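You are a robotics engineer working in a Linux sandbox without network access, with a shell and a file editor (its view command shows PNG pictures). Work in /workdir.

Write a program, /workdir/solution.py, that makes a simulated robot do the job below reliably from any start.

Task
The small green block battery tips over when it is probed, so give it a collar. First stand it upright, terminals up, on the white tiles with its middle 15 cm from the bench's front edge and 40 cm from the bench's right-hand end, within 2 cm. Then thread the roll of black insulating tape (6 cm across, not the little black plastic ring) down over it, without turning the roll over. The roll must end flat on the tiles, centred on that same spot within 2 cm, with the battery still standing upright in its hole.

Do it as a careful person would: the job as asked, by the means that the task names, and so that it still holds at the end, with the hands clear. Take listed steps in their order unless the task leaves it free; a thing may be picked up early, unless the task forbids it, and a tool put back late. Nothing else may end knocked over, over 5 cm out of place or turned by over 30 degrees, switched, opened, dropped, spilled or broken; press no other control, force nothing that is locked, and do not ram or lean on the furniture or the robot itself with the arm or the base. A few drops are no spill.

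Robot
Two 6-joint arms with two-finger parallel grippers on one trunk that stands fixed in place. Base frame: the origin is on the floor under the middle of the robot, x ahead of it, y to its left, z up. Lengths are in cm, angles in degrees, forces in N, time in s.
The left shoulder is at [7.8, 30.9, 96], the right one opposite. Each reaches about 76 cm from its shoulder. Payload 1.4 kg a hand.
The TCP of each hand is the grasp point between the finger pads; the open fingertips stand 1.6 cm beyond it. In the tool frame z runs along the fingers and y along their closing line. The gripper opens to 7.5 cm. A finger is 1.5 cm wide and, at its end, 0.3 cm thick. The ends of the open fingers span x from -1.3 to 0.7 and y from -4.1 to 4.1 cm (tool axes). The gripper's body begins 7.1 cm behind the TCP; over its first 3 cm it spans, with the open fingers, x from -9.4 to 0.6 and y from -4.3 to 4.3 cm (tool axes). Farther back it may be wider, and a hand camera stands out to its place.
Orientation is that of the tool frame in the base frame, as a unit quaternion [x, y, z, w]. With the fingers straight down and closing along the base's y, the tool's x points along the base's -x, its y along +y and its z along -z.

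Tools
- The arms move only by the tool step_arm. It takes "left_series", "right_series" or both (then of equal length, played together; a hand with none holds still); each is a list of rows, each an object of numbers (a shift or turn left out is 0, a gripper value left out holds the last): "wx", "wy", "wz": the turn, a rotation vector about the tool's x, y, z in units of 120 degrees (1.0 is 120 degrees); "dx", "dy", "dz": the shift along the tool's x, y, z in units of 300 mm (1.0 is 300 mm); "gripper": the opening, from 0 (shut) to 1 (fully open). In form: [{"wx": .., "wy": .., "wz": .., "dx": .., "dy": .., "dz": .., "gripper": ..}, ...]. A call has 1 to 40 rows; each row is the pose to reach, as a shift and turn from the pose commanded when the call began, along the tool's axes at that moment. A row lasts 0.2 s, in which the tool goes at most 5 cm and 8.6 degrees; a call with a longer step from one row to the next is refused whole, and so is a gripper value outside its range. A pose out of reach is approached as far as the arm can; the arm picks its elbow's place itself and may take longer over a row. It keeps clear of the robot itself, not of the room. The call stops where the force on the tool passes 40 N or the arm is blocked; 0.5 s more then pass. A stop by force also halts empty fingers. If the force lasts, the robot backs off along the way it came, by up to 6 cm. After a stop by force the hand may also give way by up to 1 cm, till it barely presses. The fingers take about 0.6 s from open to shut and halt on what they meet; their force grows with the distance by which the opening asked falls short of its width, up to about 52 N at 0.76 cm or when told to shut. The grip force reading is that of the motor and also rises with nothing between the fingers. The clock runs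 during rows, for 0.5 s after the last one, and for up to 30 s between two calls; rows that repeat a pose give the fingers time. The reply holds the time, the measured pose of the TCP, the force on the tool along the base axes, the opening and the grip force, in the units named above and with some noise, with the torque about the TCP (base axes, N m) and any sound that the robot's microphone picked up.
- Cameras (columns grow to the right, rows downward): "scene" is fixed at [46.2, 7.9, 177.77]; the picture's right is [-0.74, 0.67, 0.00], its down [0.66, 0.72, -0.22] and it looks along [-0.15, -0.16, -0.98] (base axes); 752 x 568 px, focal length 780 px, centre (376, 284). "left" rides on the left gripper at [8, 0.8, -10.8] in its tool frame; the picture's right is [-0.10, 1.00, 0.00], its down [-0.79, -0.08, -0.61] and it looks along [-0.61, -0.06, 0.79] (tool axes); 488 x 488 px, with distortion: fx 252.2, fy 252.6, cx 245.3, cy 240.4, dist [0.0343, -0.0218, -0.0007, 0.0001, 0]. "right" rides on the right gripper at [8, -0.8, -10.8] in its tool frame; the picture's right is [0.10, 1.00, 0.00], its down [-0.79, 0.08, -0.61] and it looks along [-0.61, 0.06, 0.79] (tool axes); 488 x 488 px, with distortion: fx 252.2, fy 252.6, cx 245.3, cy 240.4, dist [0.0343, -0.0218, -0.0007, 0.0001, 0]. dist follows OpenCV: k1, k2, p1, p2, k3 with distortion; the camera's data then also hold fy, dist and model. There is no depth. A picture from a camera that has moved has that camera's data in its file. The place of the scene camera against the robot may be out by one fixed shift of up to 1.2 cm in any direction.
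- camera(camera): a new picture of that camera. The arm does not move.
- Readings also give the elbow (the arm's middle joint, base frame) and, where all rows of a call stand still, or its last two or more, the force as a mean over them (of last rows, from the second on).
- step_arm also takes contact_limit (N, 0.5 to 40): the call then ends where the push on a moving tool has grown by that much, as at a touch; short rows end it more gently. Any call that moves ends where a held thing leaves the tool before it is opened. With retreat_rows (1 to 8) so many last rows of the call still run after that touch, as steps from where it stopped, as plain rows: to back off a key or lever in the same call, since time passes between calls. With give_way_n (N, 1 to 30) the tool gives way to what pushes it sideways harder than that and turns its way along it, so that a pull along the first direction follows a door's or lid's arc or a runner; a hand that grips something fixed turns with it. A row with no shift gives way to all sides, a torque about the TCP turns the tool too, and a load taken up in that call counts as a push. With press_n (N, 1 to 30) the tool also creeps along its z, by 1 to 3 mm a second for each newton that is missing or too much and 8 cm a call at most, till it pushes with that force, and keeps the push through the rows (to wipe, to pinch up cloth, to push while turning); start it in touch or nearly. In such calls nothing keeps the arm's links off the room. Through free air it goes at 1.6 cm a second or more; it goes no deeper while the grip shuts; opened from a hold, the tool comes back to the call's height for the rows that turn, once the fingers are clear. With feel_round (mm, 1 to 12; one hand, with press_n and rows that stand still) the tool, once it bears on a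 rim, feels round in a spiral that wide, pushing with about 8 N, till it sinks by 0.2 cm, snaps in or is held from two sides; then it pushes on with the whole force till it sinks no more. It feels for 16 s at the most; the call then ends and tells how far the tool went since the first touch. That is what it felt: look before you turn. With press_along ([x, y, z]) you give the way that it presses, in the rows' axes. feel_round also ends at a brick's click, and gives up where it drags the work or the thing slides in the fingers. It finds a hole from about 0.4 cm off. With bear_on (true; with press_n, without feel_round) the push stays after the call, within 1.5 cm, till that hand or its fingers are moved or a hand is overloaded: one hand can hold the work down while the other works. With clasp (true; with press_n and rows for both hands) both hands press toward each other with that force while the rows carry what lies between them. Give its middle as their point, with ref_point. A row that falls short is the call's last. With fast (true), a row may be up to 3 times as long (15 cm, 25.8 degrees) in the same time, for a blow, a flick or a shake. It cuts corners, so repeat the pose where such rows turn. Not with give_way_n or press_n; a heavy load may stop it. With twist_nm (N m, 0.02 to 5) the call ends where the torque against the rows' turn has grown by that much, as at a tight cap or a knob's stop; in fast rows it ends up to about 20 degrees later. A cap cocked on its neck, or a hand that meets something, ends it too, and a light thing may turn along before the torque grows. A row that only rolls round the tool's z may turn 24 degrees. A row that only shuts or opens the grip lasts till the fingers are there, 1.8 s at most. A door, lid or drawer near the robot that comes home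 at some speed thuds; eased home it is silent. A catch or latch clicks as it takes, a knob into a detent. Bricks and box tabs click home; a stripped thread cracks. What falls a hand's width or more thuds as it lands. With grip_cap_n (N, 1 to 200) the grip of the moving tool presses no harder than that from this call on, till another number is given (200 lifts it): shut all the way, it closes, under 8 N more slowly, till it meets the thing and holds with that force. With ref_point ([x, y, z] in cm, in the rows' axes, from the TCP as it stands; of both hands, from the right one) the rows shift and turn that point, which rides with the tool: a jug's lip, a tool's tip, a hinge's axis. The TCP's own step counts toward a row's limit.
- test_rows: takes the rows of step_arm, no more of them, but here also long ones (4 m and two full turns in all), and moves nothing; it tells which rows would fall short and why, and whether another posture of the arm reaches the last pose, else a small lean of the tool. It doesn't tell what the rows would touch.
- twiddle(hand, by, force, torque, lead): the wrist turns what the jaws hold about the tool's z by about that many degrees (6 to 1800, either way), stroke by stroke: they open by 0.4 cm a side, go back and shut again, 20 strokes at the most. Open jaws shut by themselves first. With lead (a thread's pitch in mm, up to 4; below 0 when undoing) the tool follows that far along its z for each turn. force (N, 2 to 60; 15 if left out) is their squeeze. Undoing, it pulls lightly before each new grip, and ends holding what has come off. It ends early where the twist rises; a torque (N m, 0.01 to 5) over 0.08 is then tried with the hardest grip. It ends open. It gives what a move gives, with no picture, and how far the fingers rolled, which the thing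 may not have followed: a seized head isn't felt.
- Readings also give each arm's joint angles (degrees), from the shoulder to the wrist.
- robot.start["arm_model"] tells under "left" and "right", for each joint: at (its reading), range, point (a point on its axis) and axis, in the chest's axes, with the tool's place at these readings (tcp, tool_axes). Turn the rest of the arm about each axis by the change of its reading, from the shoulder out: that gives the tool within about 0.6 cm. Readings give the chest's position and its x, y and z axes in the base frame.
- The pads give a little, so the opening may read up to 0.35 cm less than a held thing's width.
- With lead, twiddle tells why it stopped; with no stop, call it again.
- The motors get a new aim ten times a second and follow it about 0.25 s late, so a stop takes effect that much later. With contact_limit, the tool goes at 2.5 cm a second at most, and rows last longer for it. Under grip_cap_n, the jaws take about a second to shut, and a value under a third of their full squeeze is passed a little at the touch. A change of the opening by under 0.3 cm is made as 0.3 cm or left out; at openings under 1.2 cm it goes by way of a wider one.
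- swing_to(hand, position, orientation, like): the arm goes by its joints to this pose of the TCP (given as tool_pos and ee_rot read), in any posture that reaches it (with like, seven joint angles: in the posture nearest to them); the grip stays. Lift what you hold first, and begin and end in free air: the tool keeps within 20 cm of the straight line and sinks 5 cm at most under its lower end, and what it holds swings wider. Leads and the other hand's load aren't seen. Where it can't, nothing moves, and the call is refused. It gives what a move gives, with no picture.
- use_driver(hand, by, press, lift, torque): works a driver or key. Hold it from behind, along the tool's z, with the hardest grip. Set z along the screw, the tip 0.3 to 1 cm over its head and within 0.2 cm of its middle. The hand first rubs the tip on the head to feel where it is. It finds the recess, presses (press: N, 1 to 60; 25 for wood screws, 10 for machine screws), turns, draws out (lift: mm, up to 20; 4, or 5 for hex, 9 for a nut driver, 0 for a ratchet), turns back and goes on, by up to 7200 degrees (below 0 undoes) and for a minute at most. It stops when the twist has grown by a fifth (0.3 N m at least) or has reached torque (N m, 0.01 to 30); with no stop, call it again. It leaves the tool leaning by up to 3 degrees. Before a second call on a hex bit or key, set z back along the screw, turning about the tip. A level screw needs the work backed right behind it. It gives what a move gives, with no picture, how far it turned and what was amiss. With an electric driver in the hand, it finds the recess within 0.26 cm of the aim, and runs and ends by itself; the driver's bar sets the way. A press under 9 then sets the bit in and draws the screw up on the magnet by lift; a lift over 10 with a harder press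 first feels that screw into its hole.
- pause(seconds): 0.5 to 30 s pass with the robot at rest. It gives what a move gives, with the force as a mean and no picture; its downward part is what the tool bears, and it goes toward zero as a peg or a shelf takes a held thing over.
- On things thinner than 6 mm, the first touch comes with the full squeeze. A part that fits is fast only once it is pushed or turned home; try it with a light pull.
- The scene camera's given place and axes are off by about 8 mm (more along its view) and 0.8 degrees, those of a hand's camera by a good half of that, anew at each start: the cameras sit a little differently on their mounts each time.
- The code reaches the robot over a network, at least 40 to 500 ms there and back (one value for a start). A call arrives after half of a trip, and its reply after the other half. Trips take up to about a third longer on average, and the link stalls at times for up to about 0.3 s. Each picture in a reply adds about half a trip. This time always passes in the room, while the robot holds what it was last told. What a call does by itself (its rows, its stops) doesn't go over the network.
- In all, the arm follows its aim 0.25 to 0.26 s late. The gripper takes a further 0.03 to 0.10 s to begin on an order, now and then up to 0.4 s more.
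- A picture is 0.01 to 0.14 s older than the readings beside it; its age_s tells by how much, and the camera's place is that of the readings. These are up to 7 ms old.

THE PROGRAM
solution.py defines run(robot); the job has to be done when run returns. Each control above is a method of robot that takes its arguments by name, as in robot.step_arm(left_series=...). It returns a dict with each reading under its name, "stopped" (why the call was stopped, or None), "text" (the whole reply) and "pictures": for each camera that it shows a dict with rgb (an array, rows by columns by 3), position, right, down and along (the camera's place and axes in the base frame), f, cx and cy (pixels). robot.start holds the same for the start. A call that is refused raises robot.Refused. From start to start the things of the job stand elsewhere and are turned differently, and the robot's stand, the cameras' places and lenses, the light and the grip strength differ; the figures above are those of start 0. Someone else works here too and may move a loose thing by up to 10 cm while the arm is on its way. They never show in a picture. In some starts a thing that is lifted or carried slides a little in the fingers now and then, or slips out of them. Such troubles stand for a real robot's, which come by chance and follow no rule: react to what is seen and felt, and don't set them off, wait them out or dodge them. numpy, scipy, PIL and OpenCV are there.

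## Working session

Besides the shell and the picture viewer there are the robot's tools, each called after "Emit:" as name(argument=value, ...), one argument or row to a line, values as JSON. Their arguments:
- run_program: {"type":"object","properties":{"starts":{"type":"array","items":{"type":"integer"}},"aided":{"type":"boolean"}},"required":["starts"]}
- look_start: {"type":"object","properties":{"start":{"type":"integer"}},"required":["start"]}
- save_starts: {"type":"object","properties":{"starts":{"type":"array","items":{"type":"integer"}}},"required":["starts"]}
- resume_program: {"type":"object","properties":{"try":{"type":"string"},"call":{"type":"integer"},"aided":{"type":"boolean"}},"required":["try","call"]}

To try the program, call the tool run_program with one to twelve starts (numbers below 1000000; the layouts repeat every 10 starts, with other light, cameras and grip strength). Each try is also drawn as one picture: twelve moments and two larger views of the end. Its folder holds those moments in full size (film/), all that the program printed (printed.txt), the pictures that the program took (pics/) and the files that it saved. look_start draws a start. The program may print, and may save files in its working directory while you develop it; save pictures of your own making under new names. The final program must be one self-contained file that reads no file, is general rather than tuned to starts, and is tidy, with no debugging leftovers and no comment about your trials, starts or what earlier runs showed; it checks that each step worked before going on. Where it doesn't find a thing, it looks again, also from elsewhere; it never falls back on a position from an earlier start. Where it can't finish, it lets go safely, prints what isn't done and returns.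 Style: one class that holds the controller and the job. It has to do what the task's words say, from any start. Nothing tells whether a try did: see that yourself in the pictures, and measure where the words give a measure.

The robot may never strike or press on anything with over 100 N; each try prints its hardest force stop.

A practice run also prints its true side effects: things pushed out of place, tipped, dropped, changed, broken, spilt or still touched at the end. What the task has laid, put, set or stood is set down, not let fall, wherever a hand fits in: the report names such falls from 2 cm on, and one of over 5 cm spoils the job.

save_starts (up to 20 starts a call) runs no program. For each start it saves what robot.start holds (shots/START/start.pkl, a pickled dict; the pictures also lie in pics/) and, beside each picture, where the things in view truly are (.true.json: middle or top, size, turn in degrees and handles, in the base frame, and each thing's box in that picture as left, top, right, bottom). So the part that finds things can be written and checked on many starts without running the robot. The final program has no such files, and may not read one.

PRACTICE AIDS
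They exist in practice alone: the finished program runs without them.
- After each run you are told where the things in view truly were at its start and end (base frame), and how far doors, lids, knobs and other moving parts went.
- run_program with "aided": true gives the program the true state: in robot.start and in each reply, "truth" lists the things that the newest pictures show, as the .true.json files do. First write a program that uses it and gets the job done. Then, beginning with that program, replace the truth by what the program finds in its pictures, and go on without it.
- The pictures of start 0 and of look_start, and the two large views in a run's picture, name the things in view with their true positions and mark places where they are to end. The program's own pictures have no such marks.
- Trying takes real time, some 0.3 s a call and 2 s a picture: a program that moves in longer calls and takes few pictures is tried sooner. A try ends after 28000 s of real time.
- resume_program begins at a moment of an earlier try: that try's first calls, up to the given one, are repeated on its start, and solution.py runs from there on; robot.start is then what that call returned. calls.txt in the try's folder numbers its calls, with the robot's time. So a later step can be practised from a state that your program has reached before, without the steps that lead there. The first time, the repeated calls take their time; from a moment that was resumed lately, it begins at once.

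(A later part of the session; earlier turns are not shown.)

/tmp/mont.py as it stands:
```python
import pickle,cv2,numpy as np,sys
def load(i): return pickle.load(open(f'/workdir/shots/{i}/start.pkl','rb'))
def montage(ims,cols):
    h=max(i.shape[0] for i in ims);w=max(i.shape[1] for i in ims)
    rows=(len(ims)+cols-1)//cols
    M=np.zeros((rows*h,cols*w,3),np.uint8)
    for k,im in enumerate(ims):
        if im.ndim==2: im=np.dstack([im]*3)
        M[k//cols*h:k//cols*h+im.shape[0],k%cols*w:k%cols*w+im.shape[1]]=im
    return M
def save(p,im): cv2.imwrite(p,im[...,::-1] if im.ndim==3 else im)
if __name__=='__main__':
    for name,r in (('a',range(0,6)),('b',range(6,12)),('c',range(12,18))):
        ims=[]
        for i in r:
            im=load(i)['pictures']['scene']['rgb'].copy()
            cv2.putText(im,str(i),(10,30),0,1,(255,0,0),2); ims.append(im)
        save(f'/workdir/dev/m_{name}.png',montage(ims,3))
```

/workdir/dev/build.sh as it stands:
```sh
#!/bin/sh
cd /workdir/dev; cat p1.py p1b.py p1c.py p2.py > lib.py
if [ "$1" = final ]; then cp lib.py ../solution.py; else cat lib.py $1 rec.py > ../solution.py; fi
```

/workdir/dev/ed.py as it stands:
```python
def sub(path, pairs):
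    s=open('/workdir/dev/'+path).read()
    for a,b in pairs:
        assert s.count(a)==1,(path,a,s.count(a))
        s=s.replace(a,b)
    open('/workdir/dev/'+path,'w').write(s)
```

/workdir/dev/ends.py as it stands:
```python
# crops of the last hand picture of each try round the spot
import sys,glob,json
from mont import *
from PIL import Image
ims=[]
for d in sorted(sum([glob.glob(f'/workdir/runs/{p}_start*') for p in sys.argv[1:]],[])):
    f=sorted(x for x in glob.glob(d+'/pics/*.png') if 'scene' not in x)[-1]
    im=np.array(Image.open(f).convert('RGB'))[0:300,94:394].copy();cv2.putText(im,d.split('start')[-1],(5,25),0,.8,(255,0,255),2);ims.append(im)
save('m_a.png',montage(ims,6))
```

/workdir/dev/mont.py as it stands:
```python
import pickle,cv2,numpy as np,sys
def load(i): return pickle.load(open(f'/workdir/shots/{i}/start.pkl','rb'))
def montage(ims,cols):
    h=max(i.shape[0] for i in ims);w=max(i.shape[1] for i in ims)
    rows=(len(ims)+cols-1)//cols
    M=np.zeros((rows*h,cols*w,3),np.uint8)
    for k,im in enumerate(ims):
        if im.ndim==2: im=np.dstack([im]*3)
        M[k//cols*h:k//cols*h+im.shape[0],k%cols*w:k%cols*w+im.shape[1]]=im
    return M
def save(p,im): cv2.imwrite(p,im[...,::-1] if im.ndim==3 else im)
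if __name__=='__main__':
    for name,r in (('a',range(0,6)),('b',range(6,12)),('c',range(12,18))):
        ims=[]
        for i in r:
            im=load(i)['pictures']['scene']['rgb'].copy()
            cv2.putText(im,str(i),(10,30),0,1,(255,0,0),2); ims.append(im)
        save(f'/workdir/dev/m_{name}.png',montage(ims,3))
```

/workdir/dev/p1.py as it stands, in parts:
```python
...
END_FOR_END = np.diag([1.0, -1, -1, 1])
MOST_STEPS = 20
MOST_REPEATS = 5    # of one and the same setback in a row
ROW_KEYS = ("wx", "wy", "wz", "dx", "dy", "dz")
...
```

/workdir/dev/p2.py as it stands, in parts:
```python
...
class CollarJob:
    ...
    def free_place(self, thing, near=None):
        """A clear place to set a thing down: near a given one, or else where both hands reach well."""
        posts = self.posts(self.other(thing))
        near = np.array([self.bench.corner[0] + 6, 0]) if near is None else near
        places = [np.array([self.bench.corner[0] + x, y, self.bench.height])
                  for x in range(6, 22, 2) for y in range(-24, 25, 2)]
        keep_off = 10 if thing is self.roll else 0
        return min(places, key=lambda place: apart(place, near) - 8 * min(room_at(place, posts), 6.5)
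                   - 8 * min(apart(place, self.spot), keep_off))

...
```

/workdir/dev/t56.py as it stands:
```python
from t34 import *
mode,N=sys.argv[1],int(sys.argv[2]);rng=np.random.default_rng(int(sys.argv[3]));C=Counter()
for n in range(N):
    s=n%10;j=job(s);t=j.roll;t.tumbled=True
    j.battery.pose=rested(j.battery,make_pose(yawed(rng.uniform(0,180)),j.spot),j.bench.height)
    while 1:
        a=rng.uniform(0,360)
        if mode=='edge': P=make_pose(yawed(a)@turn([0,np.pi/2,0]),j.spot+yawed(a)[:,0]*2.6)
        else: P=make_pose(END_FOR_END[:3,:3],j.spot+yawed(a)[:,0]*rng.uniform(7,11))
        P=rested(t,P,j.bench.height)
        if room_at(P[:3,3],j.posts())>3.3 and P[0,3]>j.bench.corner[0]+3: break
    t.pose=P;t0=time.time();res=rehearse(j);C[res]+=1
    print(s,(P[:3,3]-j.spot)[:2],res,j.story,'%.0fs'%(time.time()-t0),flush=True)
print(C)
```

```bash
cd /workdir/dev; sleep 100; cat o1.txt | cut -c1-220; cat ed.py
python - <<'E'
from ed import sub
sub('p2.py',[("""        near = np.array([self.bench.corner[0] + 6, 0]) if near is None else near
        places = [np.array([self.bench.corner[0] + x, y, self.bench.height])
                  for x in range(6, 22, 2) for y in range(-24, 25, 2)]
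        keep_off = 10 if thing is self.roll else 0
""","""        from_front, keep_off = (8, 10) if thing is self.roll else (6, 0)
        near = np.array([self.bench.corner[0] + from_front, 0]) if near is None else near
        places = [np.array([self.bench.corner[0] + x, y, self.bench.height])
                  for x in range(6, 22, 2) for y in range(-24, 25, 2)]
""")])
E
./build.sh dbg.py; cp o1.txt o1_6.txt; cp o2.txt o2_6.txt;  (timeout 400 python t56.py flip 10 1 > o1.txt 2>&1 &) ; timeout 400 python t56.py edge 10 2 > o2.txt 2>&1; sleep 120; cat o1.txt o2.txt | cut -c1-220
```

```text
0 [ 7.2 -2.3] ('ok', 4) ['rR(e64 15,50)>(e69 -60,-41)[-9.  -5.2]', 'rR(e45 -60,20)>(e69 0,20)[-9.  -5.2]', 'rR(e99 0,50)>(e75 -75,-40)[-9.  -5.2]', 'rR(e99 30,36)>(e60 30,36)[0. 0.]'] 26s
1 [-3.3  8. ] ('ok', 3) ['lR(e99 0,44)>(e67 60,-46)[-9.   3.8]', 'rR(e99 60,50)>(e99 135,-40)[-9.   3.8]', 'rR(e80 30,20)>(e58 30,20)[0. 0.]'] 16s
2 [-7.7  5. ] ('ok', 3) ['lR(e99 -15,44)>(e82 42,-37)[-9.   9.2]', 'rR(e99 45,50)>(e99 135,-40)[-9.   9.2]', 'rR(e92 45,20)>(e86 45,20)[0. 0.]'] 18s
3 [ 0.2 -9.2] ('ok', 4) ['rR(e92 15,44)>(e64 -60,-47)[-9.  -4.9]', 'lR(e44 -60,20)>(e58 -30,20)[-9.  -4.9]', 'rR(e96 150,-46)>(e99 45,44)[-9.  -4.9]', 'rR(e99 30,36)>(e61 30,36)[0. 0.]'] 31s
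4 [ 2. -8.] ('ok', 3) ['rR(e94 30,44)>(e99 -75,-50)[-9.   9.1]', 'lR(e99 -75,50)>(e72 75,-40)[-9.   9.1]', 'rR(e79 30,28)>(e65 30,28)[0. 0.]'] 18s
5 [5.7 6.4] ('ok', 3) ['lR(e74 0,44)>(e66 60,-46)[-9.   9.2]', 'rR(e99 60,50)>(e99 135,-40)[-9.   9.2]', 'rR(e79 30,20)>(e69 30,20)[0. 0.]'] 19s
6 [-0.8 10. ] ('ok', 3) ['lR(e98 0,44)>(e66 60,-46)[-9.   4.6]', 'rR(e99 60,50)>(e99 135,-40)[-9.   4.6]', 'rR(e79 30,20)>(e59 30,20)[0. 0.]'] 18s
7 [-10.9   1. ] ('ok', 3) ['rR(e99 15,44)>(e86 -60,-47)[-9.  -4.3]', 'lR(e99 -60,50)>(e99 -135,-30)[-9.  -4.3]', 'lR(e73 -45,20)>(e44 -45,20)[0. 0.]'] 18s
8 [-1.4 -9.1] ('ok', 3) ['lR(e99 0,44)>(e87 60,-46)[-9.   4.3]', 'rR(e99 60,50)>(e99 135,-40)[-9.   4.3]', 'lR(e92 -45,20)>(e60 -45,20)[0. 0.]'] 14s
9 [5.8 9.2] ('ok', 3) ['lR(e93 -30,44)>(e97 60,-50)[-9.  -4.9]', 'rR(e99 60,50)>(e99 135,-40)[-9.  -4.9]', 'rR(e99 30,28)>(e63 30,28)[0. 0.]'] 13s
Counter({('ok', 3): 8, ('ok', 4): 2})
def sub(path, pairs):
    s=open('/workdir/dev/'+path).read()
    for a,b in pairs:
        assert s.count(a)==1,(path,a,s.count(a))
        s=s.replace(a,b)
    open('/workdir/dev/'+path,'w').write(s)
0 [ 7.2 -2.3] ('ok', 4) ['rR(e64 15,50)>(e69 -60,-41)[-9.  -5.2]', 'rR(e45 -60,20)>(e69 0,20)[-9.  -5.2]', 'rR(e99 0,50)>(e75 -75,-40)[-9.  -5.2]', 'rR(e99 30,36)>(e60 30,36)[0. 0.]'] 29s
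1 [-3.3  8. ] ('ok', 3) ['lR(e99 0,44)>(e69 60,-46)[-9.   5.8]', 'rR(e99 60,50)>(e99 135,-40)[-9.   5.8]', 'rR(e75 30,20)>(e58 30,20)[0. 0.]'] 19s
2 [-7.7  5. ] ('ok', 3) ['lR(e99 -15,44)>(e71 45,-47)[-7.   9.2]', 'rR(e99 45,50)>(e99 135,-40)[-7.   9.2]', 'rR(e87 45,20)>(e86 45,20)[0. 0.]'] 19s
3 [ 0.2 -9.2] ('ok', 4) ['rR(e92 15,44)>(e64 -60,-47)[-9.  -4.9]', 'lR(e44 -60,20)>(e58 -30,20)[-9.  -4.9]', 'rR(e96 150,-46)>(e99 45,44)[-9.  -4.9]', 'rR(e99 30,36)>(e61 30,36)[0. 0.]'] 27s
4 [ 2. -8.] ('ok', 3) ['rR(e94 30,44)>(e72 -54,-38)[-7.   9.1]', 'lR(e99 -60,50)>(e62 75,-40)[-7.   9.1]', 'rR(e73 30,28)>(e65 30,28)[0. 0.]'] 20s
5 [5.7 6.4] ('ok', 3) ['lR(e74 0,44)>(e84 75,-46)[-7.   9.2]', 'rR(e99 75,50)>(e99 135,-40)[-7.   9.2]', 'rR(e74 30,20)>(e69 30,20)[0. 0.]'] 21s
6 [-0.8 10. ] ('ok', 3) ['lR(e98 0,44)>(e66 60,-46)[-9.   4.6]', 'rR(e99 60,50)>(e99 135,-40)[-9.   4.6]', 'rR(e79 30,20)>(e59 30,20)[0. 0.]'] 19s
7 [-10.9   1. ] ('ok', 3) ['rR(e99 15,44)>(e86 -60,-47)[-9.  -4.3]', 'lR(e99 -60,50)>(e99 -135,-30)[-9.  -4.3]', 'lR(e73 -45,20)>(e44 -45,20)[0. 0.]'] 20s
8 [-1.4 -9.1] ('ok', 3) ['lR(e99 0,44)>(e87 60,-46)[-9.   4.3]', 'rR(e99 60,50)>(e99 135,-40)[-9.   4.3]', 'lR(e92 -45,20)>(e60 -45,20)[0. 0.]'] 15s
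9 [5.8 9.2] ('ok', 3) ['lR(e93 -30,44)>(e97 60,-50)[-9.  -4.9]', 'rR(e99 60,50)>(e99 135,-40)[-9.  -4.9]', 'rR(e99 30,28)>(e63 30,28)[0. 0.]'] 11s
Counter({('ok', 3): 8, ('ok', 4): 2})
0 [-0.8  2.5] ('ok', 3) ['lR(e56 -73,36)>(e84 -15,36)[-9.  -5.2]', 'rR(e98 -15,50)>(e75 -75,-40)[-9.  -5.2]', 'rR(e99 30,36)>(e60 30,36)[0. 0.]'] 12s
1 [2.2 1.4] ('ok', 3) ['rR(e27 33,20)>(e58 120,20)[-9.   5.8]', 'lR(e99 -60,50)>(e72 60,-40)[-9.   5.8]', 'rR(e75 30,20)>(e58 30,20)[0. 0.]'] 10s
2 [-0.3 -2.6] ('ok', 2) ['rR(e99 -98,-46)>(e99 30,44)[-7.   9.2]', 'rR(e87 45,20)>(e86 45,20)[0. 0.]'] 7s
3 [2.4 0.9] ('ok', 4) ['rR(e60 20,44)>(e67 105,44)[-9.  -4.9]', 'lR(e45 -75,20)>(e58 -30,20)[-9.  -4.9]', 'rR(e96 150,-46)>(e99 45,44)[-9.  -4.9]', 'rR(e99 30,36)>(e61 30,36)[0. 0.]'] 19s
4 [-1.4 -2.2] ('ok', 3) ['rR(e50 57,20)>(e52 30,20)[-7.   9.1]', 'lR(e99 30,50)>(e62 75,-40)[-7.   9.1]', 'rR(e73 30,28)>(e65 30,28)[0. 0.]'] 11s
5 [1.5 2.1] ('ok', 3) ['rR(e49 54,20)>(e61 90,20)[-7.   9.2]', 'lR(e95 -90,50)>(e59 60,-40)[-7.   9.2]', 'rR(e74 30,20)>(e69 30,20)[0. 0.]'] 8s
6 [-1.3 -2.3] ('ok', 2) ['rR(e99 61,50)>(e99 135,-40)[-9.   4.6]', 'rR(e79 30,20)>(e59 30,20)[0. 0.]'] 4s
7 [-1.7 -1.9] ('ok', 2) ['rR(e99 48,50)>(e94 -75,-40)[-9.  -4.3]', 'lR(e73 -45,20)>(e44 -45,20)[0. 0.]'] 4s
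8 [-1.1 -2.4] ('ok', 2) ['rR(e99 66,50)>(e99 135,-40)[-9.   4.3]', 'lR(e92 -45,20)>(e60 -45,20)[0. 0.]'] 3s
9 [1.  2.4] ('ok', 3) ['rR(e57 67,36)>(e71 120,36)[-9.  -4.9]', 'lR(e99 -60,50)>(e62 60,-30)[-9.  -4.9]', 'rR(e99 30,28)>(e63 30,28)[0. 0.]'] 6s
Counter({('ok', 3): 5, ('ok', 2): 4, ('ok', 4): 1})
```

```bash
cd /workdir/dev; cp bak/p2_c11a.py p2.py; ./build.sh final; cd ..; awk 'length>120{print FILENAME": "FNR": "length}' solution.py; python -m pyflakes solution.py 2>&1 | head; python - <<'E'
import ast,re,collections
src=open('/workdir/solution.py').read()
t=ast.parse(src)
names=[n.name for n in ast.walk(t) if isinstance(n,(ast.FunctionDef,ast.ClassDef))]
names+=[x.id for n in t.body if isinstance(n,ast.Assign) for x in n.targets if isinstance(x,ast.Name)]
print('used once:',[n for n in names if len(re.findall(r'\b'+n+r'\b',src))<2])
for f in ast.walk(t):
    if isinstance(f,ast.FunctionDef):
        st={n.id for n in ast.walk(f) if isinstance(n,ast.Name) and isinstance(n.ctx,ast.Store)}|{a.arg for a in f.args.args}
        ld={n.id for n in ast.walk(f) if isinstance(n,ast.Name) and isinstance(n.ctx,ast.Load)}
        u=st-ld-{'_'}
        if u: print(f.name,u)
print(len(src.splitlines()),'lines')
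E
grep -n -i -E "open\(|truth|pickle|debug|trial|start ?[0-9]|run [0-9]" solution.py; md5sum solution.py; cp solution.py dev/bak/final_028.py
```

```text
python3.13: No module named pyflakes
used once: ['__init__']
opening {'self'}
forget {'self'}
1423 lines
a5d4e39a029e7598fcdbab482590bc7a  solution.py
```

Emit:
run_program(
  starts=[930,931,932,933,934,935,936,937,938,939],
)

```text
start 930: the program ran to its end; ended at 201 s after 97 calls; force stops 0; side effects: none; picture: runs/028_start930/film.png
truly, at the start (base frame, cm): green block battery middle [45.4, 1.9, 82.0], turned 59.0 degrees; tiled bench top [83.8, 35.5, 79.6], turned -90.0 degrees; insulating tape middle [43.2, -19.6, 80.5], turned -95.0 degrees; black plastic ring middle [56.6, 7.4, 80.0], turned -90.0 degrees; black test lead middle [68.8, -20.8, 79.9]
truly, at the end (base frame, cm): green block battery middle [55.0, 0.9, 82.0], turned 61.0 degrees; tiled bench top [83.8, 35.5, 79.6], turned -90.0 degrees; insulating tape middle [55.1, 0.8, 80.5], turned -82.0 degrees; black plastic ring middle [56.6, 7.4, 80.0], turned -90.0 degrees
truly, parts that move: multimeter range dial turns from -120 (shut) to 80 (open) degrees: 0 at the start, 0 to 0 on the way, 0 at the end; multimeter zero knob turns from -90 (shut) to 90 (open) degrees: -60 at the start, -60 to -60 on the way, -60 at the end
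Setback: the roll of tape is no longer as it was.
Done: the battery stands on its spot, with the roll flat around it.

start 931: the program ran to its end; ended at 161 s after 85 calls; force stops 0; side effects: none; picture: runs/028_start931/film.png
truly, at the start (base frame, cm): green block battery middle [43.3, 22.8, 82.0], turned -79.0 degrees; tiled bench top [78.8, 30.5, 79.6], turned -90.0 degrees; insulating tape middle [56.6, 4.9, 80.5], turned 99.0 degrees; black plastic ring middle [51.6, 29.6, 80.0], turned -90.0 degrees; black test probe middle [63.3, 5.1, 80.2], turned 91.0 degrees
truly, at the end (base frame, cm): green block battery middle [50.0, -4.0, 82.0], turned -120.0 degrees; tiled bench top [78.8, 30.5, 79.6], turned -90.0 degrees; insulating tape middle [50.1, -4.2, 80.5], turned 99.0 degrees; black plastic ring middle [51.6, 29.6, 80.0], turned -90.0 degrees; black test lead middle [63.8, -25.8, 79.9]; blue test lead middle [66.5, -26.3, 79.9]
truly, parts that move: multimeter range dial turns from -120 (shut) to 80 (open) degrees: 0 at the start, 0 to 0 on the way, 0 at the end; multimeter zero knob turns from -90 (shut) to 90 (open) degrees: -60 at the start, -60 to -60 on the way, -60 at the end
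Done: the battery stands on its spot, with the roll flat around it.

start 932: the program ran to its end; ended at 142 s after 75 calls; force stops 0; side effects: none; picture: runs/028_start932/film.png
truly, at the start (base frame, cm): green block battery middle [40.5, 6.6, 82.0], turned -177.0 degrees; insulating tape middle [34.3, -8.2, 80.5], turned -59.0 degrees; black plastic ring middle [40.4, 12.0, 80.0], turned -90.0 degrees; black test probe middle [58.3, 0.1, 80.2], turned 91.0 degrees; black test lead middle [58.8, -30.8, 79.9]; red test probe middle [61.9, -1.4, 80.2], turned 87.0 degrees; blue test lead middle [61.5, -31.3, 79.9]
truly, at the end (base frame, cm): green block battery middle [44.7, -9.5, 82.0], turned -180.0 degrees; tiled bench top [73.8, 25.5, 79.6], turned -90.0 degrees; insulating tape middle [44.7, -9.4, 80.5], turned -59.0 degrees; black plastic ring middle [40.4, 12.0, 80.0], turned -90.0 degrees; black test lead middle [58.8, -30.8, 79.9]; blue test lead middle [61.5, -31.3, 79.9]; soldering iron cord middle [62.3, 45.3, 80.5]; blue rag middle [67.9, 43.0, 81.0], its own corners [[71.0, 49.2, 79.7], [79.5, 37.4, 81.7], [69.2, 40.5, 83.4], [57.6, 53.6, 80.0]], 27% lying open
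truly, parts that move: multimeter range dial turns from -120 (shut) to 80 (open) degrees: 0 at the start, 0 to 0 on the way, 0 at the end; multimeter zero knob turns from -90 (shut) to 90 (open) degrees: -60 at the start, -60 to -60 on the way, -60 at the end
Done: the battery stands on its spot, with the roll flat around it.

start 933: the program ran to its end; ended at 144 s after 77 calls; force stops 0; side effects: none; picture: runs/028_start933/film.png
truly, at the start (base frame, cm): green block battery middle [42.6, 25.2, 82.0], turned -49.0 degrees; insulating tape middle [53.0, -13.5, 80.5], turned 96.0 degrees; black plastic ring middle [49.8, 22.0, 80.0], turned -90.0 degrees; black test lead middle [68.8, -20.8, 79.9]
truly, at the end (base frame, cm): green block battery middle [54.9, 0.7, 82.0], turned -44.0 degrees; tiled bench top [83.8, 35.5, 79.6], turned -90.0 degrees; insulating tape middle [54.9, 0.6, 80.5], turned 97.0 degrees; black plastic ring middle [49.8, 22.0, 80.0], turned -90.0 degrees
truly, parts that move: multimeter range dial turns from -120 (shut) to 80 (open) degrees: 0 at the start, 0 to 0 on the way, 0 at the end; multimeter zero knob turns from -90 (shut) to 90 (open) degrees: -60 at the start, -60 to -60 on the way, -60 at the end; desoldering pump plunger slides from 0 (shut) to 85 (open) mm: -0 at the start, -0 to -0 on the way, -0 at the end
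Done: the battery stands on its spot, with the roll flat around it.

start 934: the program ran to its end; ended at 154 s after 79 calls; force stops 0; side effects: none; picture: runs/028_start934/film.png
truly, at the start (base frame, cm): green block battery middle [51.9, 15.5, 82.0], turned -53.0 degrees; insulating tape middle [46.6, -4.1, 80.5], turned -75.0 degrees; black plastic ring middle [56.6, 22.6, 80.0], turned -90.0 degrees
truly, at the end (base frame, cm): green block battery middle [55.4, -9.5, 82.0], turned -61.0 degrees; insulating tape middle [55.4, -9.5, 80.5], turned -74.0 degrees; black plastic ring middle [56.6, 22.6, 80.0], turned -90.0 degrees
truly, parts that move: multimeter range dial turns from -120 (shut) to 80 (open) degrees: 0 at the start, 0 to 0 on the way, 0 at the end
Done: the battery stands on its spot, with the roll flat around it.

start 935: the program ran to its end; ended at 141 s after 76 calls; force stops 0; side effects: none; picture: runs/028_start935/film.png
truly, at the start (base frame, cm): green block battery middle [51.4, 10.5, 82.0], turned -84.0 degrees; tiled bench top [78.8, 25.5, 79.6], turned -90.0 degrees; insulating tape middle [45.2, 6.8, 80.5], turned 72.0 degrees; black plastic ring middle [51.6, 30.3, 80.0], turned -90.0 degrees; black test probe middle [63.3, 0.1, 80.2], turned 91.0 degrees; red test probe middle [66.9, -1.4, 80.2], turned 87.0 degrees; black test lead middle [63.8, -30.8, 79.9]
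truly, at the end (base frame, cm): green block battery middle [49.8, -9.1, 82.0], turned -134.0 degrees; tiled bench top [78.8, 25.5, 79.6], turned -90.0 degrees; insulating tape middle [49.8, -9.1, 80.5], turned 72.0 degrees; black plastic ring middle [51.6, 30.3, 80.0], turned -90.0 degrees; black test lead middle [63.8, -30.8, 79.9]; blue test lead middle [66.5, -31.3, 79.9]; soldering iron cord middle [67.3, 45.3, 80.5]
truly, parts that move: multimeter range dial turns from -120 (shut) to 80 (open) degrees: 0 at the start, 0 to 0 on the way, 0 at the end; multimeter zero knob turns from -90 (shut) to 90 (open) degrees: -60 at the start, -60 to -60 on the way, -60 at the end
Done: the battery stands on its spot, with the roll flat around it.

start 936: the program ran to its end; ended at 135 s after 71 calls; force stops 0; side effects: none; picture: runs/028_start936/film.png
truly, at the start (base frame, cm): green block battery middle [45.4, 27.3, 82.0], turned -86.0 degrees; tiled bench top [78.8, 30.5, 79.6], turned -90.0 degrees; insulating tape middle [41.7, 9.0, 80.5], turned 104.0 degrees; black plastic ring middle [51.6, 31.7, 80.0], turned -90.0 degrees; black test probe middle [63.3, 5.1, 80.2], turned 91.0 degrees; red test probe middle [66.9, 3.6, 80.2], turned 87.0 degrees
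truly, at the end (base frame, cm): green block battery middle [49.7, -4.2, 82.0], turned -106.0 degrees; tiled bench top [78.8, 30.5, 79.6], turned -90.0 degrees; insulating tape middle [49.8, -4.1, 80.5], turned 105.0 degrees; black test lead middle [63.8, -25.8, 79.9]; blue test lead middle [66.5, -26.3, 79.9]
truly, parts that move: multimeter range dial turns from -120 (shut) to 80 (open) degrees: 0 at the start, 0 to 0 on the way, 0 at the end; multimeter zero knob turns from -90 (shut) to 90 (open) degrees: -60 at the start, -60 to -60 on the way, -60 at the end
Done: the battery stands on its spot, with the roll flat around it.

start 937: the program ran to its end; ended at 126 s after 73 calls; force stops 0; side effects: none; picture: runs/028_start937/film.png
truly, at the start (base frame, cm): green block battery middle [56.0, 4.5, 82.0], turned 17.0 degrees; tiled bench top [78.8, 35.5, 79.6], turned -90.0 degrees; insulating tape middle [54.6, -11.6, 80.5], turned 153.0 degrees; black plastic ring middle [51.6, 16.0, 80.0], turned -90.0 degrees; black test lead middle [63.8, -20.8, 79.9]; black test probe middle [63.3, 10.1, 80.2], turned 91.0 degrees; blue test lead middle [66.5, -21.3, 79.9]
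truly, at the end (base frame, cm): green block battery middle [50.0, 0.8, 82.0], turned 45.0 degrees; insulating tape middle [50.1, 0.8, 80.5], turned 153.0 degrees; black plastic ring middle [51.6, 16.0, 80.0], turned -90.0 degrees; black test lead middle [63.8, -20.8, 79.9]
truly, parts that move: multimeter range dial turns from -120 (shut) to 80 (open) degrees: 0 at the start, 0 to 0 on the way, 0 at the end; multimeter zero knob turns from -90 (shut) to 90 (open) degrees: -60 at the start, -60 to -60 on the way, -60 at the end; multimeter needle turns from -3 (shut) to 96 (open) degrees: -0 at the start, -0 to -0 on the way, -0 at the end; desoldering pump plunger slides from 0 (shut) to 85 (open) mm: -0 at the start, -0 to -0 on the way, -0 at the end
Done: the battery stands on its spot, with the roll flat around it.

start 938: the program ran to its end; ended at 267 s after 132 calls; force stops 0; side effects: none; picture: runs/028_start938/film.png
truly, at the start (base frame, cm): green block battery middle [32.9, 2.8, 82.0], turned -7.0 degrees; insulating tape middle [39.6, -11.1, 80.5], turned 120.0 degrees; black plastic ring middle [51.4, 17.0, 80.0], turned -90.0 degrees; black test lead middle [58.8, -25.8, 79.9]; black test probe middle [58.3, 5.1, 80.2], turned 91.0 degrees; blue test lead middle [61.5, -26.3, 79.9]; red test probe middle [61.9, 3.6, 80.2], turned 87.0 degrees
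truly, at the end (base frame, cm): green block battery middle [44.7, -4.2, 82.0], turned -15.0 degrees; tiled bench top [73.8, 30.5, 79.6], turned -90.0 degrees; insulating tape middle [44.7, -4.3, 80.5], turned 108.0 degrees; black plastic ring middle [51.4, 17.0, 80.0], turned -90.0 degrees; black test lead middle [58.8, -25.8, 79.9]; blue test lead middle [61.5, -26.3, 79.9]; soldering iron cord middle [62.3, 50.3, 80.5]
truly, parts that move: multimeter range dial turns from -120 (shut) to 80 (open) degrees: 0 at the start, 0 to 0 on the way, 0 at the end; multimeter zero knob turns from -90 (shut) to 90 (open) degrees: -60 at the start, -60 to -60 on the way, -60 at the end; desoldering pump plunger slides from 0 (shut) to 85 (open) mm: -0 at the start, -0 to -0 on the way, -0 at the end
Setback: the battery slid in the fingers as it was lifted.
Setback: the battery slid in the fingers as it was lifted.
Setback: the battery slid in the fingers as it was lifted.
Setback: the roll of tape is no longer as it was.
Done: the battery stands on its spot, with the roll flat around it.

start 939: the program ran to its end; ended at 131 s after 74 calls; force stops 0; side effects: none; picture: runs/028_start939/film.png
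truly, at the start (base frame, cm): green block battery middle [45.2, 32.5, 82.0], turned 127.0 degrees; insulating tape middle [44.2, 9.0, 80.5], turned 102.0 degrees; black plastic ring middle [51.6, 36.5, 80.0], turned -90.0 degrees; black test probe middle [63.3, 10.1, 80.2], turned 91.0 degrees
truly, at the end (base frame, cm): green block battery middle [49.7, 1.1, 82.0], turned 134.0 degrees; insulating tape middle [49.7, 1.1, 80.5], turned 103.0 degrees; black plastic ring middle [51.6, 36.5, 80.0], turned -90.0 degrees; black test lead middle [63.8, -20.8, 79.9]
truly, parts that move: multimeter range dial turns from -120 (shut) to 80 (open) degrees: 0 at the start, 0 to 0 on the way, 0 at the end; multimeter zero knob turns from -90 (shut) to 90 (open) degrees: -60 at the start, -60 to -60 on the way, -60 at the end
Done: the battery stands on its spot, with the roll flat around it.
```

```bash
cd /workdir/dev; python ends.py 028; cat ../runs/028_start938/calls.txt | cut -c1-170 | sed -n 1,80p; ls ../runs/028_start938/pics | tr '\n' ' '
```

```text
1 1.8 s swing_to
2 3.8 s pause
3 4.1 s camera
4 5.9 s swing_to
5 7.9 s pause
6 8.2 s camera
7 9.6 s swing_to
8 11.6 s pause
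9 11.9 s camera
10 13.6 s swing_to
11 15.6 s pause
12 15.8 s camera
13 28.0 s swing_to
14 30.0 s pause
15 31.4 s swing_to
16 33.4 s pause
17 33.7 s camera
18 35.5 s step_arm
19 38.8 s step_arm
20 39.1 s camera
21 42.2 s step_arm
22 42.5 s camera
23 45.2 s step_arm
24 47.4 s step_arm
25 50.0 s step_arm
26 52.1 s step_arm
27 55.0 s step_arm
28 55.2 s camera
29 55.9 s camera
30 58.1 s step_arm
31 61.1 s step_arm
32 62.5 s step_arm
33 62.8 s camera
34 70.3 s swing_to
35 72.3 s pause
36 72.6 s camera
37 75.3 s step_arm
38 78.1 s step_arm
39 78.4 s camera
40 81.6 s step_arm
41 81.9 s camera
42 84.8 s step_arm
43 87.8 s step_arm
44 88.1 s camera
45 88.8 s camera
46 91.8 s step_arm
47 92.0 s camera
48 94.4 s step_arm
49 98.1 s step_arm
50 99.5 s step_arm
51 99.8 s camera
52 106.0 s swing_to
53 108.0 s pause
54 108.2 s camera
55 110.4 s step_arm
56 113.2 s step_arm
57 113.5 s camera
58 116.6 s step_arm
59 116.9 s camera
60 119.7 s step_arm
61 122.5 s step_arm
62 122.8 s camera
63 123.4 s camera
64 125.7 s step_arm
65 128.7 s step_arm
66 130.1 s step_arm
67 130.4 s camera
68 137.2 s swing_to
69 139.2 s pause
70 139.5 s camera
71 142.1 s step_arm
72 145.1 s step_arm
73 145.4 s camera
74 148.9 s step_arm
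75 149.1 s camera
76 151.9 s step_arm
77 154.7 s step_arm
78 155.0 s camera
79 161.1 s step_arm
80 161.4 s camera
000_left.json 000_left.png 000_right.json 000_right.png 000_scene.json 000_scene.png 003_left.json 003_left.png 007_right.json 007_right.png 011_right.json 011_right.png 014_right.json 014_right.png 021_right.json 021_right.png 025_right.json 025_right.png 027_right.json 027_right.png 035_right.json 035_right.png 036_right.json 036_right.png 041_right.json 041_right.png 045_right.json 045_right.png 049_right.json 049_right.png 051_right.json 051_right.png 055_right.json 055_right.png 056_right.json 056_right.png 059_right.json 059_right.png 064_right.json 064_right.png 068_right.json 068_right.png 072_right.json 072_right.png 074_right.json 074_right.png 078_right.json 078_right.png 079_right.json 079_right.png 084_right.json 084_right.png 088_right.json 088_right.png 092_right.json 092_right.png 094_right.json 094_right.png 098_right.json 098_right.png 100_right.json 100_right.png 103_right.json 103_right.png 105_right.json 105_right.png 110_right.json 110_right.png 113_right.json 113_right.png 117_right.json 117_right.png 122_right.json 122_right.png 126_right.json 126_right.png 129_right.json 129_right.png 132_right.json 132_right.png 135_right.json 135_right.png 138_right.json 138_right.png 140_right.json 140_right.png 144_right.json 144_right.png 147_right.json 147_right.png 149_right.json 149_right.png 151_right.json 151_right.png 153_right.json 153_right.png 158_right.json 158_right.png 159_right.json 159_right.png 
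```

View /workdir/dev/m_a.png

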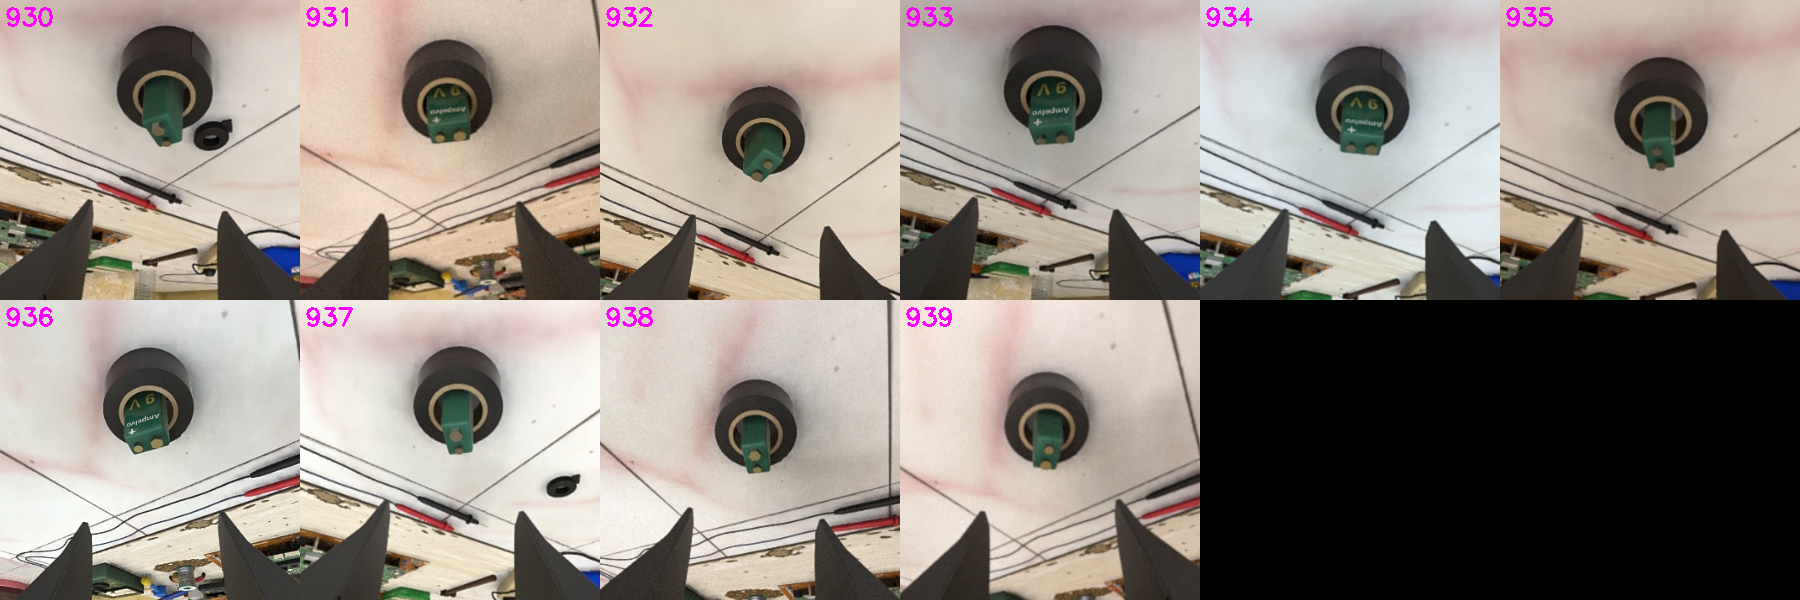

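View /workdir/runs/028_start938/film.png

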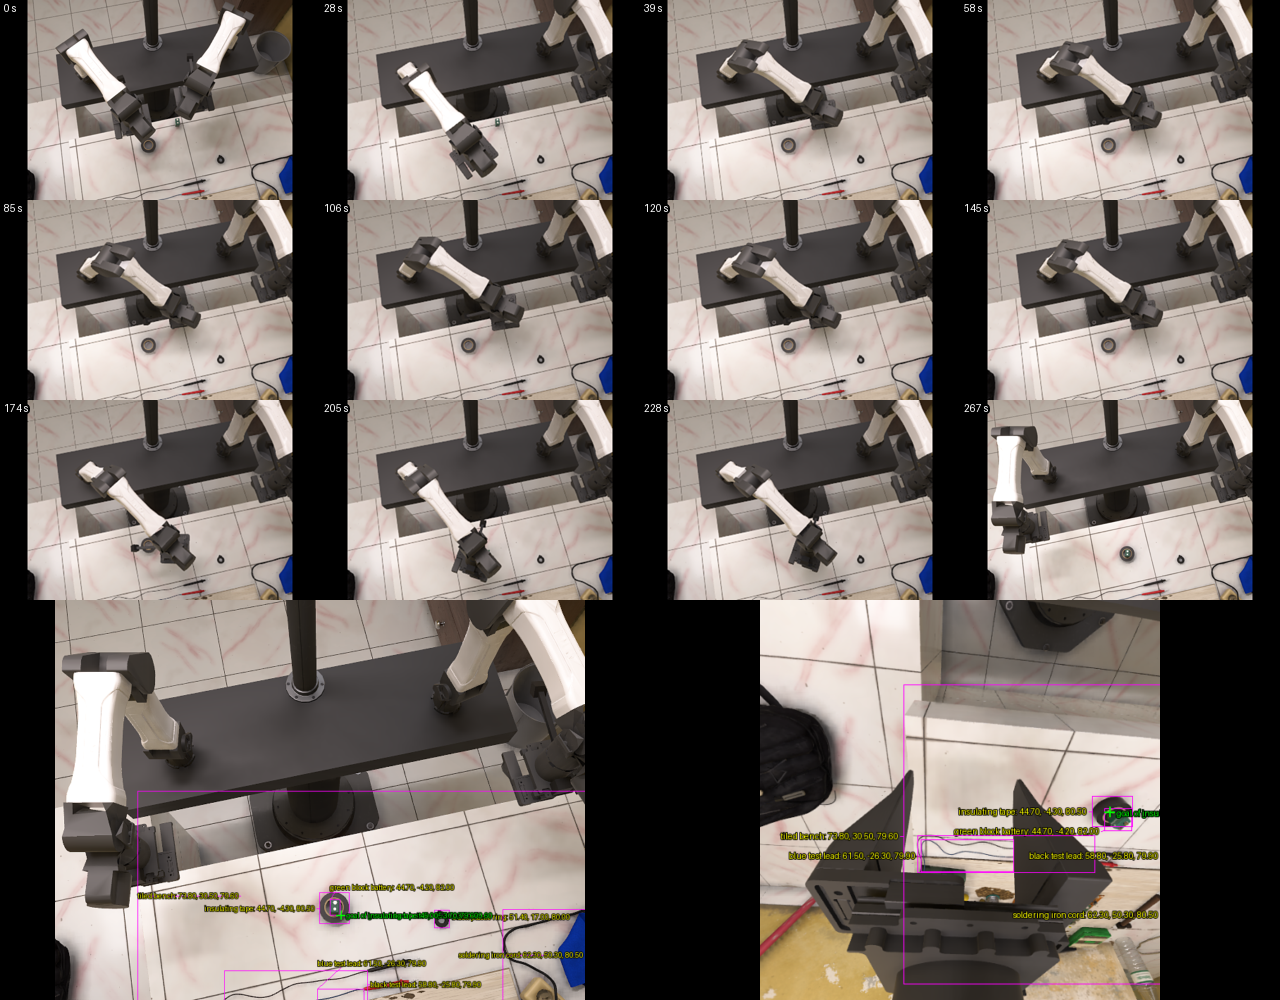

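```bash
cd /workdir/dev; python - <<'E'
from mont import *
from PIL import Image
ims=[]
for n in (27,35,36,51,55,56,59,74,78,79,94,98):
    im=np.array(Image.open(f'/workdir/runs/028_start938/pics/{n:03d}_right.png').convert('RGB'))[110:350,125:365].copy()
    im=cv2.resize(im,None,fx=1.7,fy=1.7,interpolation=cv2.INTER_CUBIC)
    cv2.putText(im,str(n),(5,25),0,.8,(255,0,255),2);ims.append(im)
save('m_b.png',montage(ims,4))
E
```

```text
(no output)
```

View /workdir/dev/m_b.png

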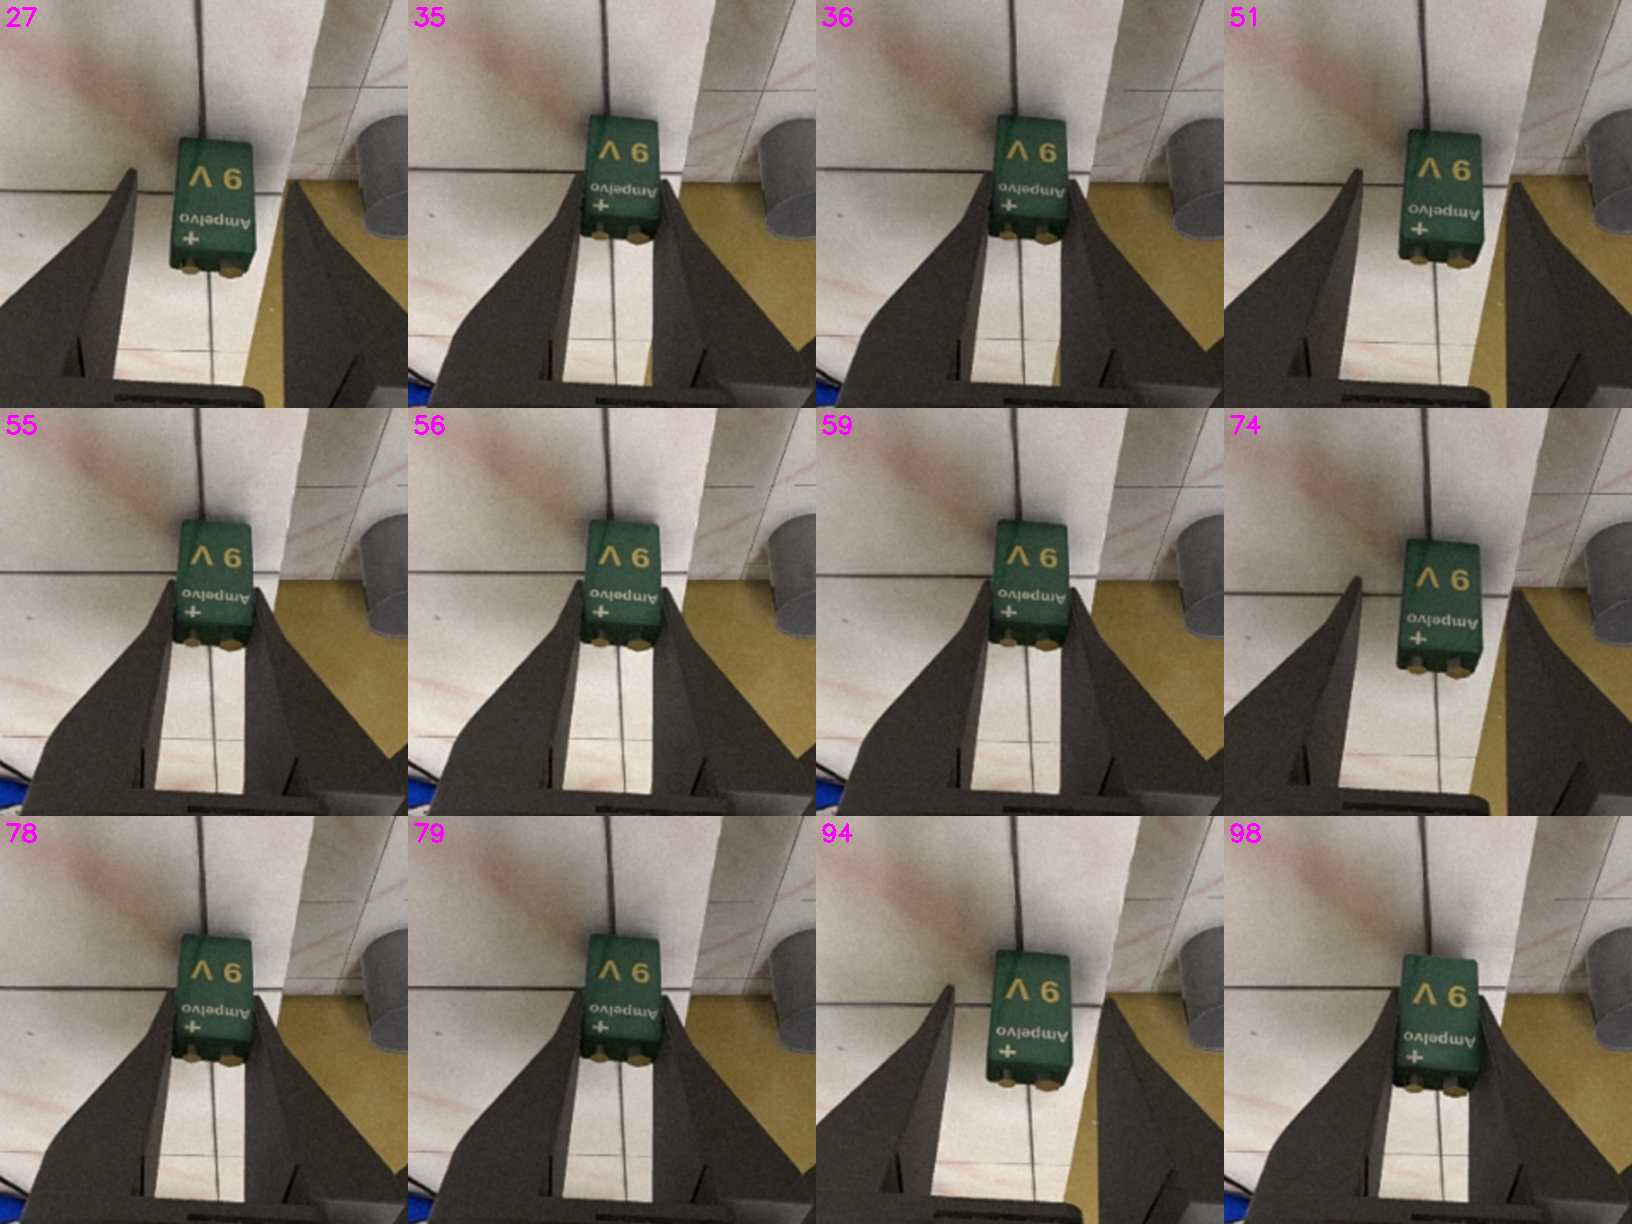

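```bash
cd /workdir/dev; python - <<'E'
from ed import sub
sub('p1.py',[("MOST_STEPS = 20\nMOST_REPEATS = 5 ","MOST_STEPS = 24\nMOST_REPEATS = 8 ")])
E
grep -n "MOST_" p1.py p2.py; ./build.sh dbg.py
```

```text
p1.py:39:MOST_STEPS = 24
p1.py:40:MOST_REPEATS = 8    # of one and the same setback in a row
p2.py:23:        for step in range(MOST_STEPS + 1):
p2.py:30:                if self.is_collared() or step == MOST_STEPS or len(repeats) == MOST_REPEATS:
p2.py:37:                if len(repeats) > MOST_REPEATS:
```

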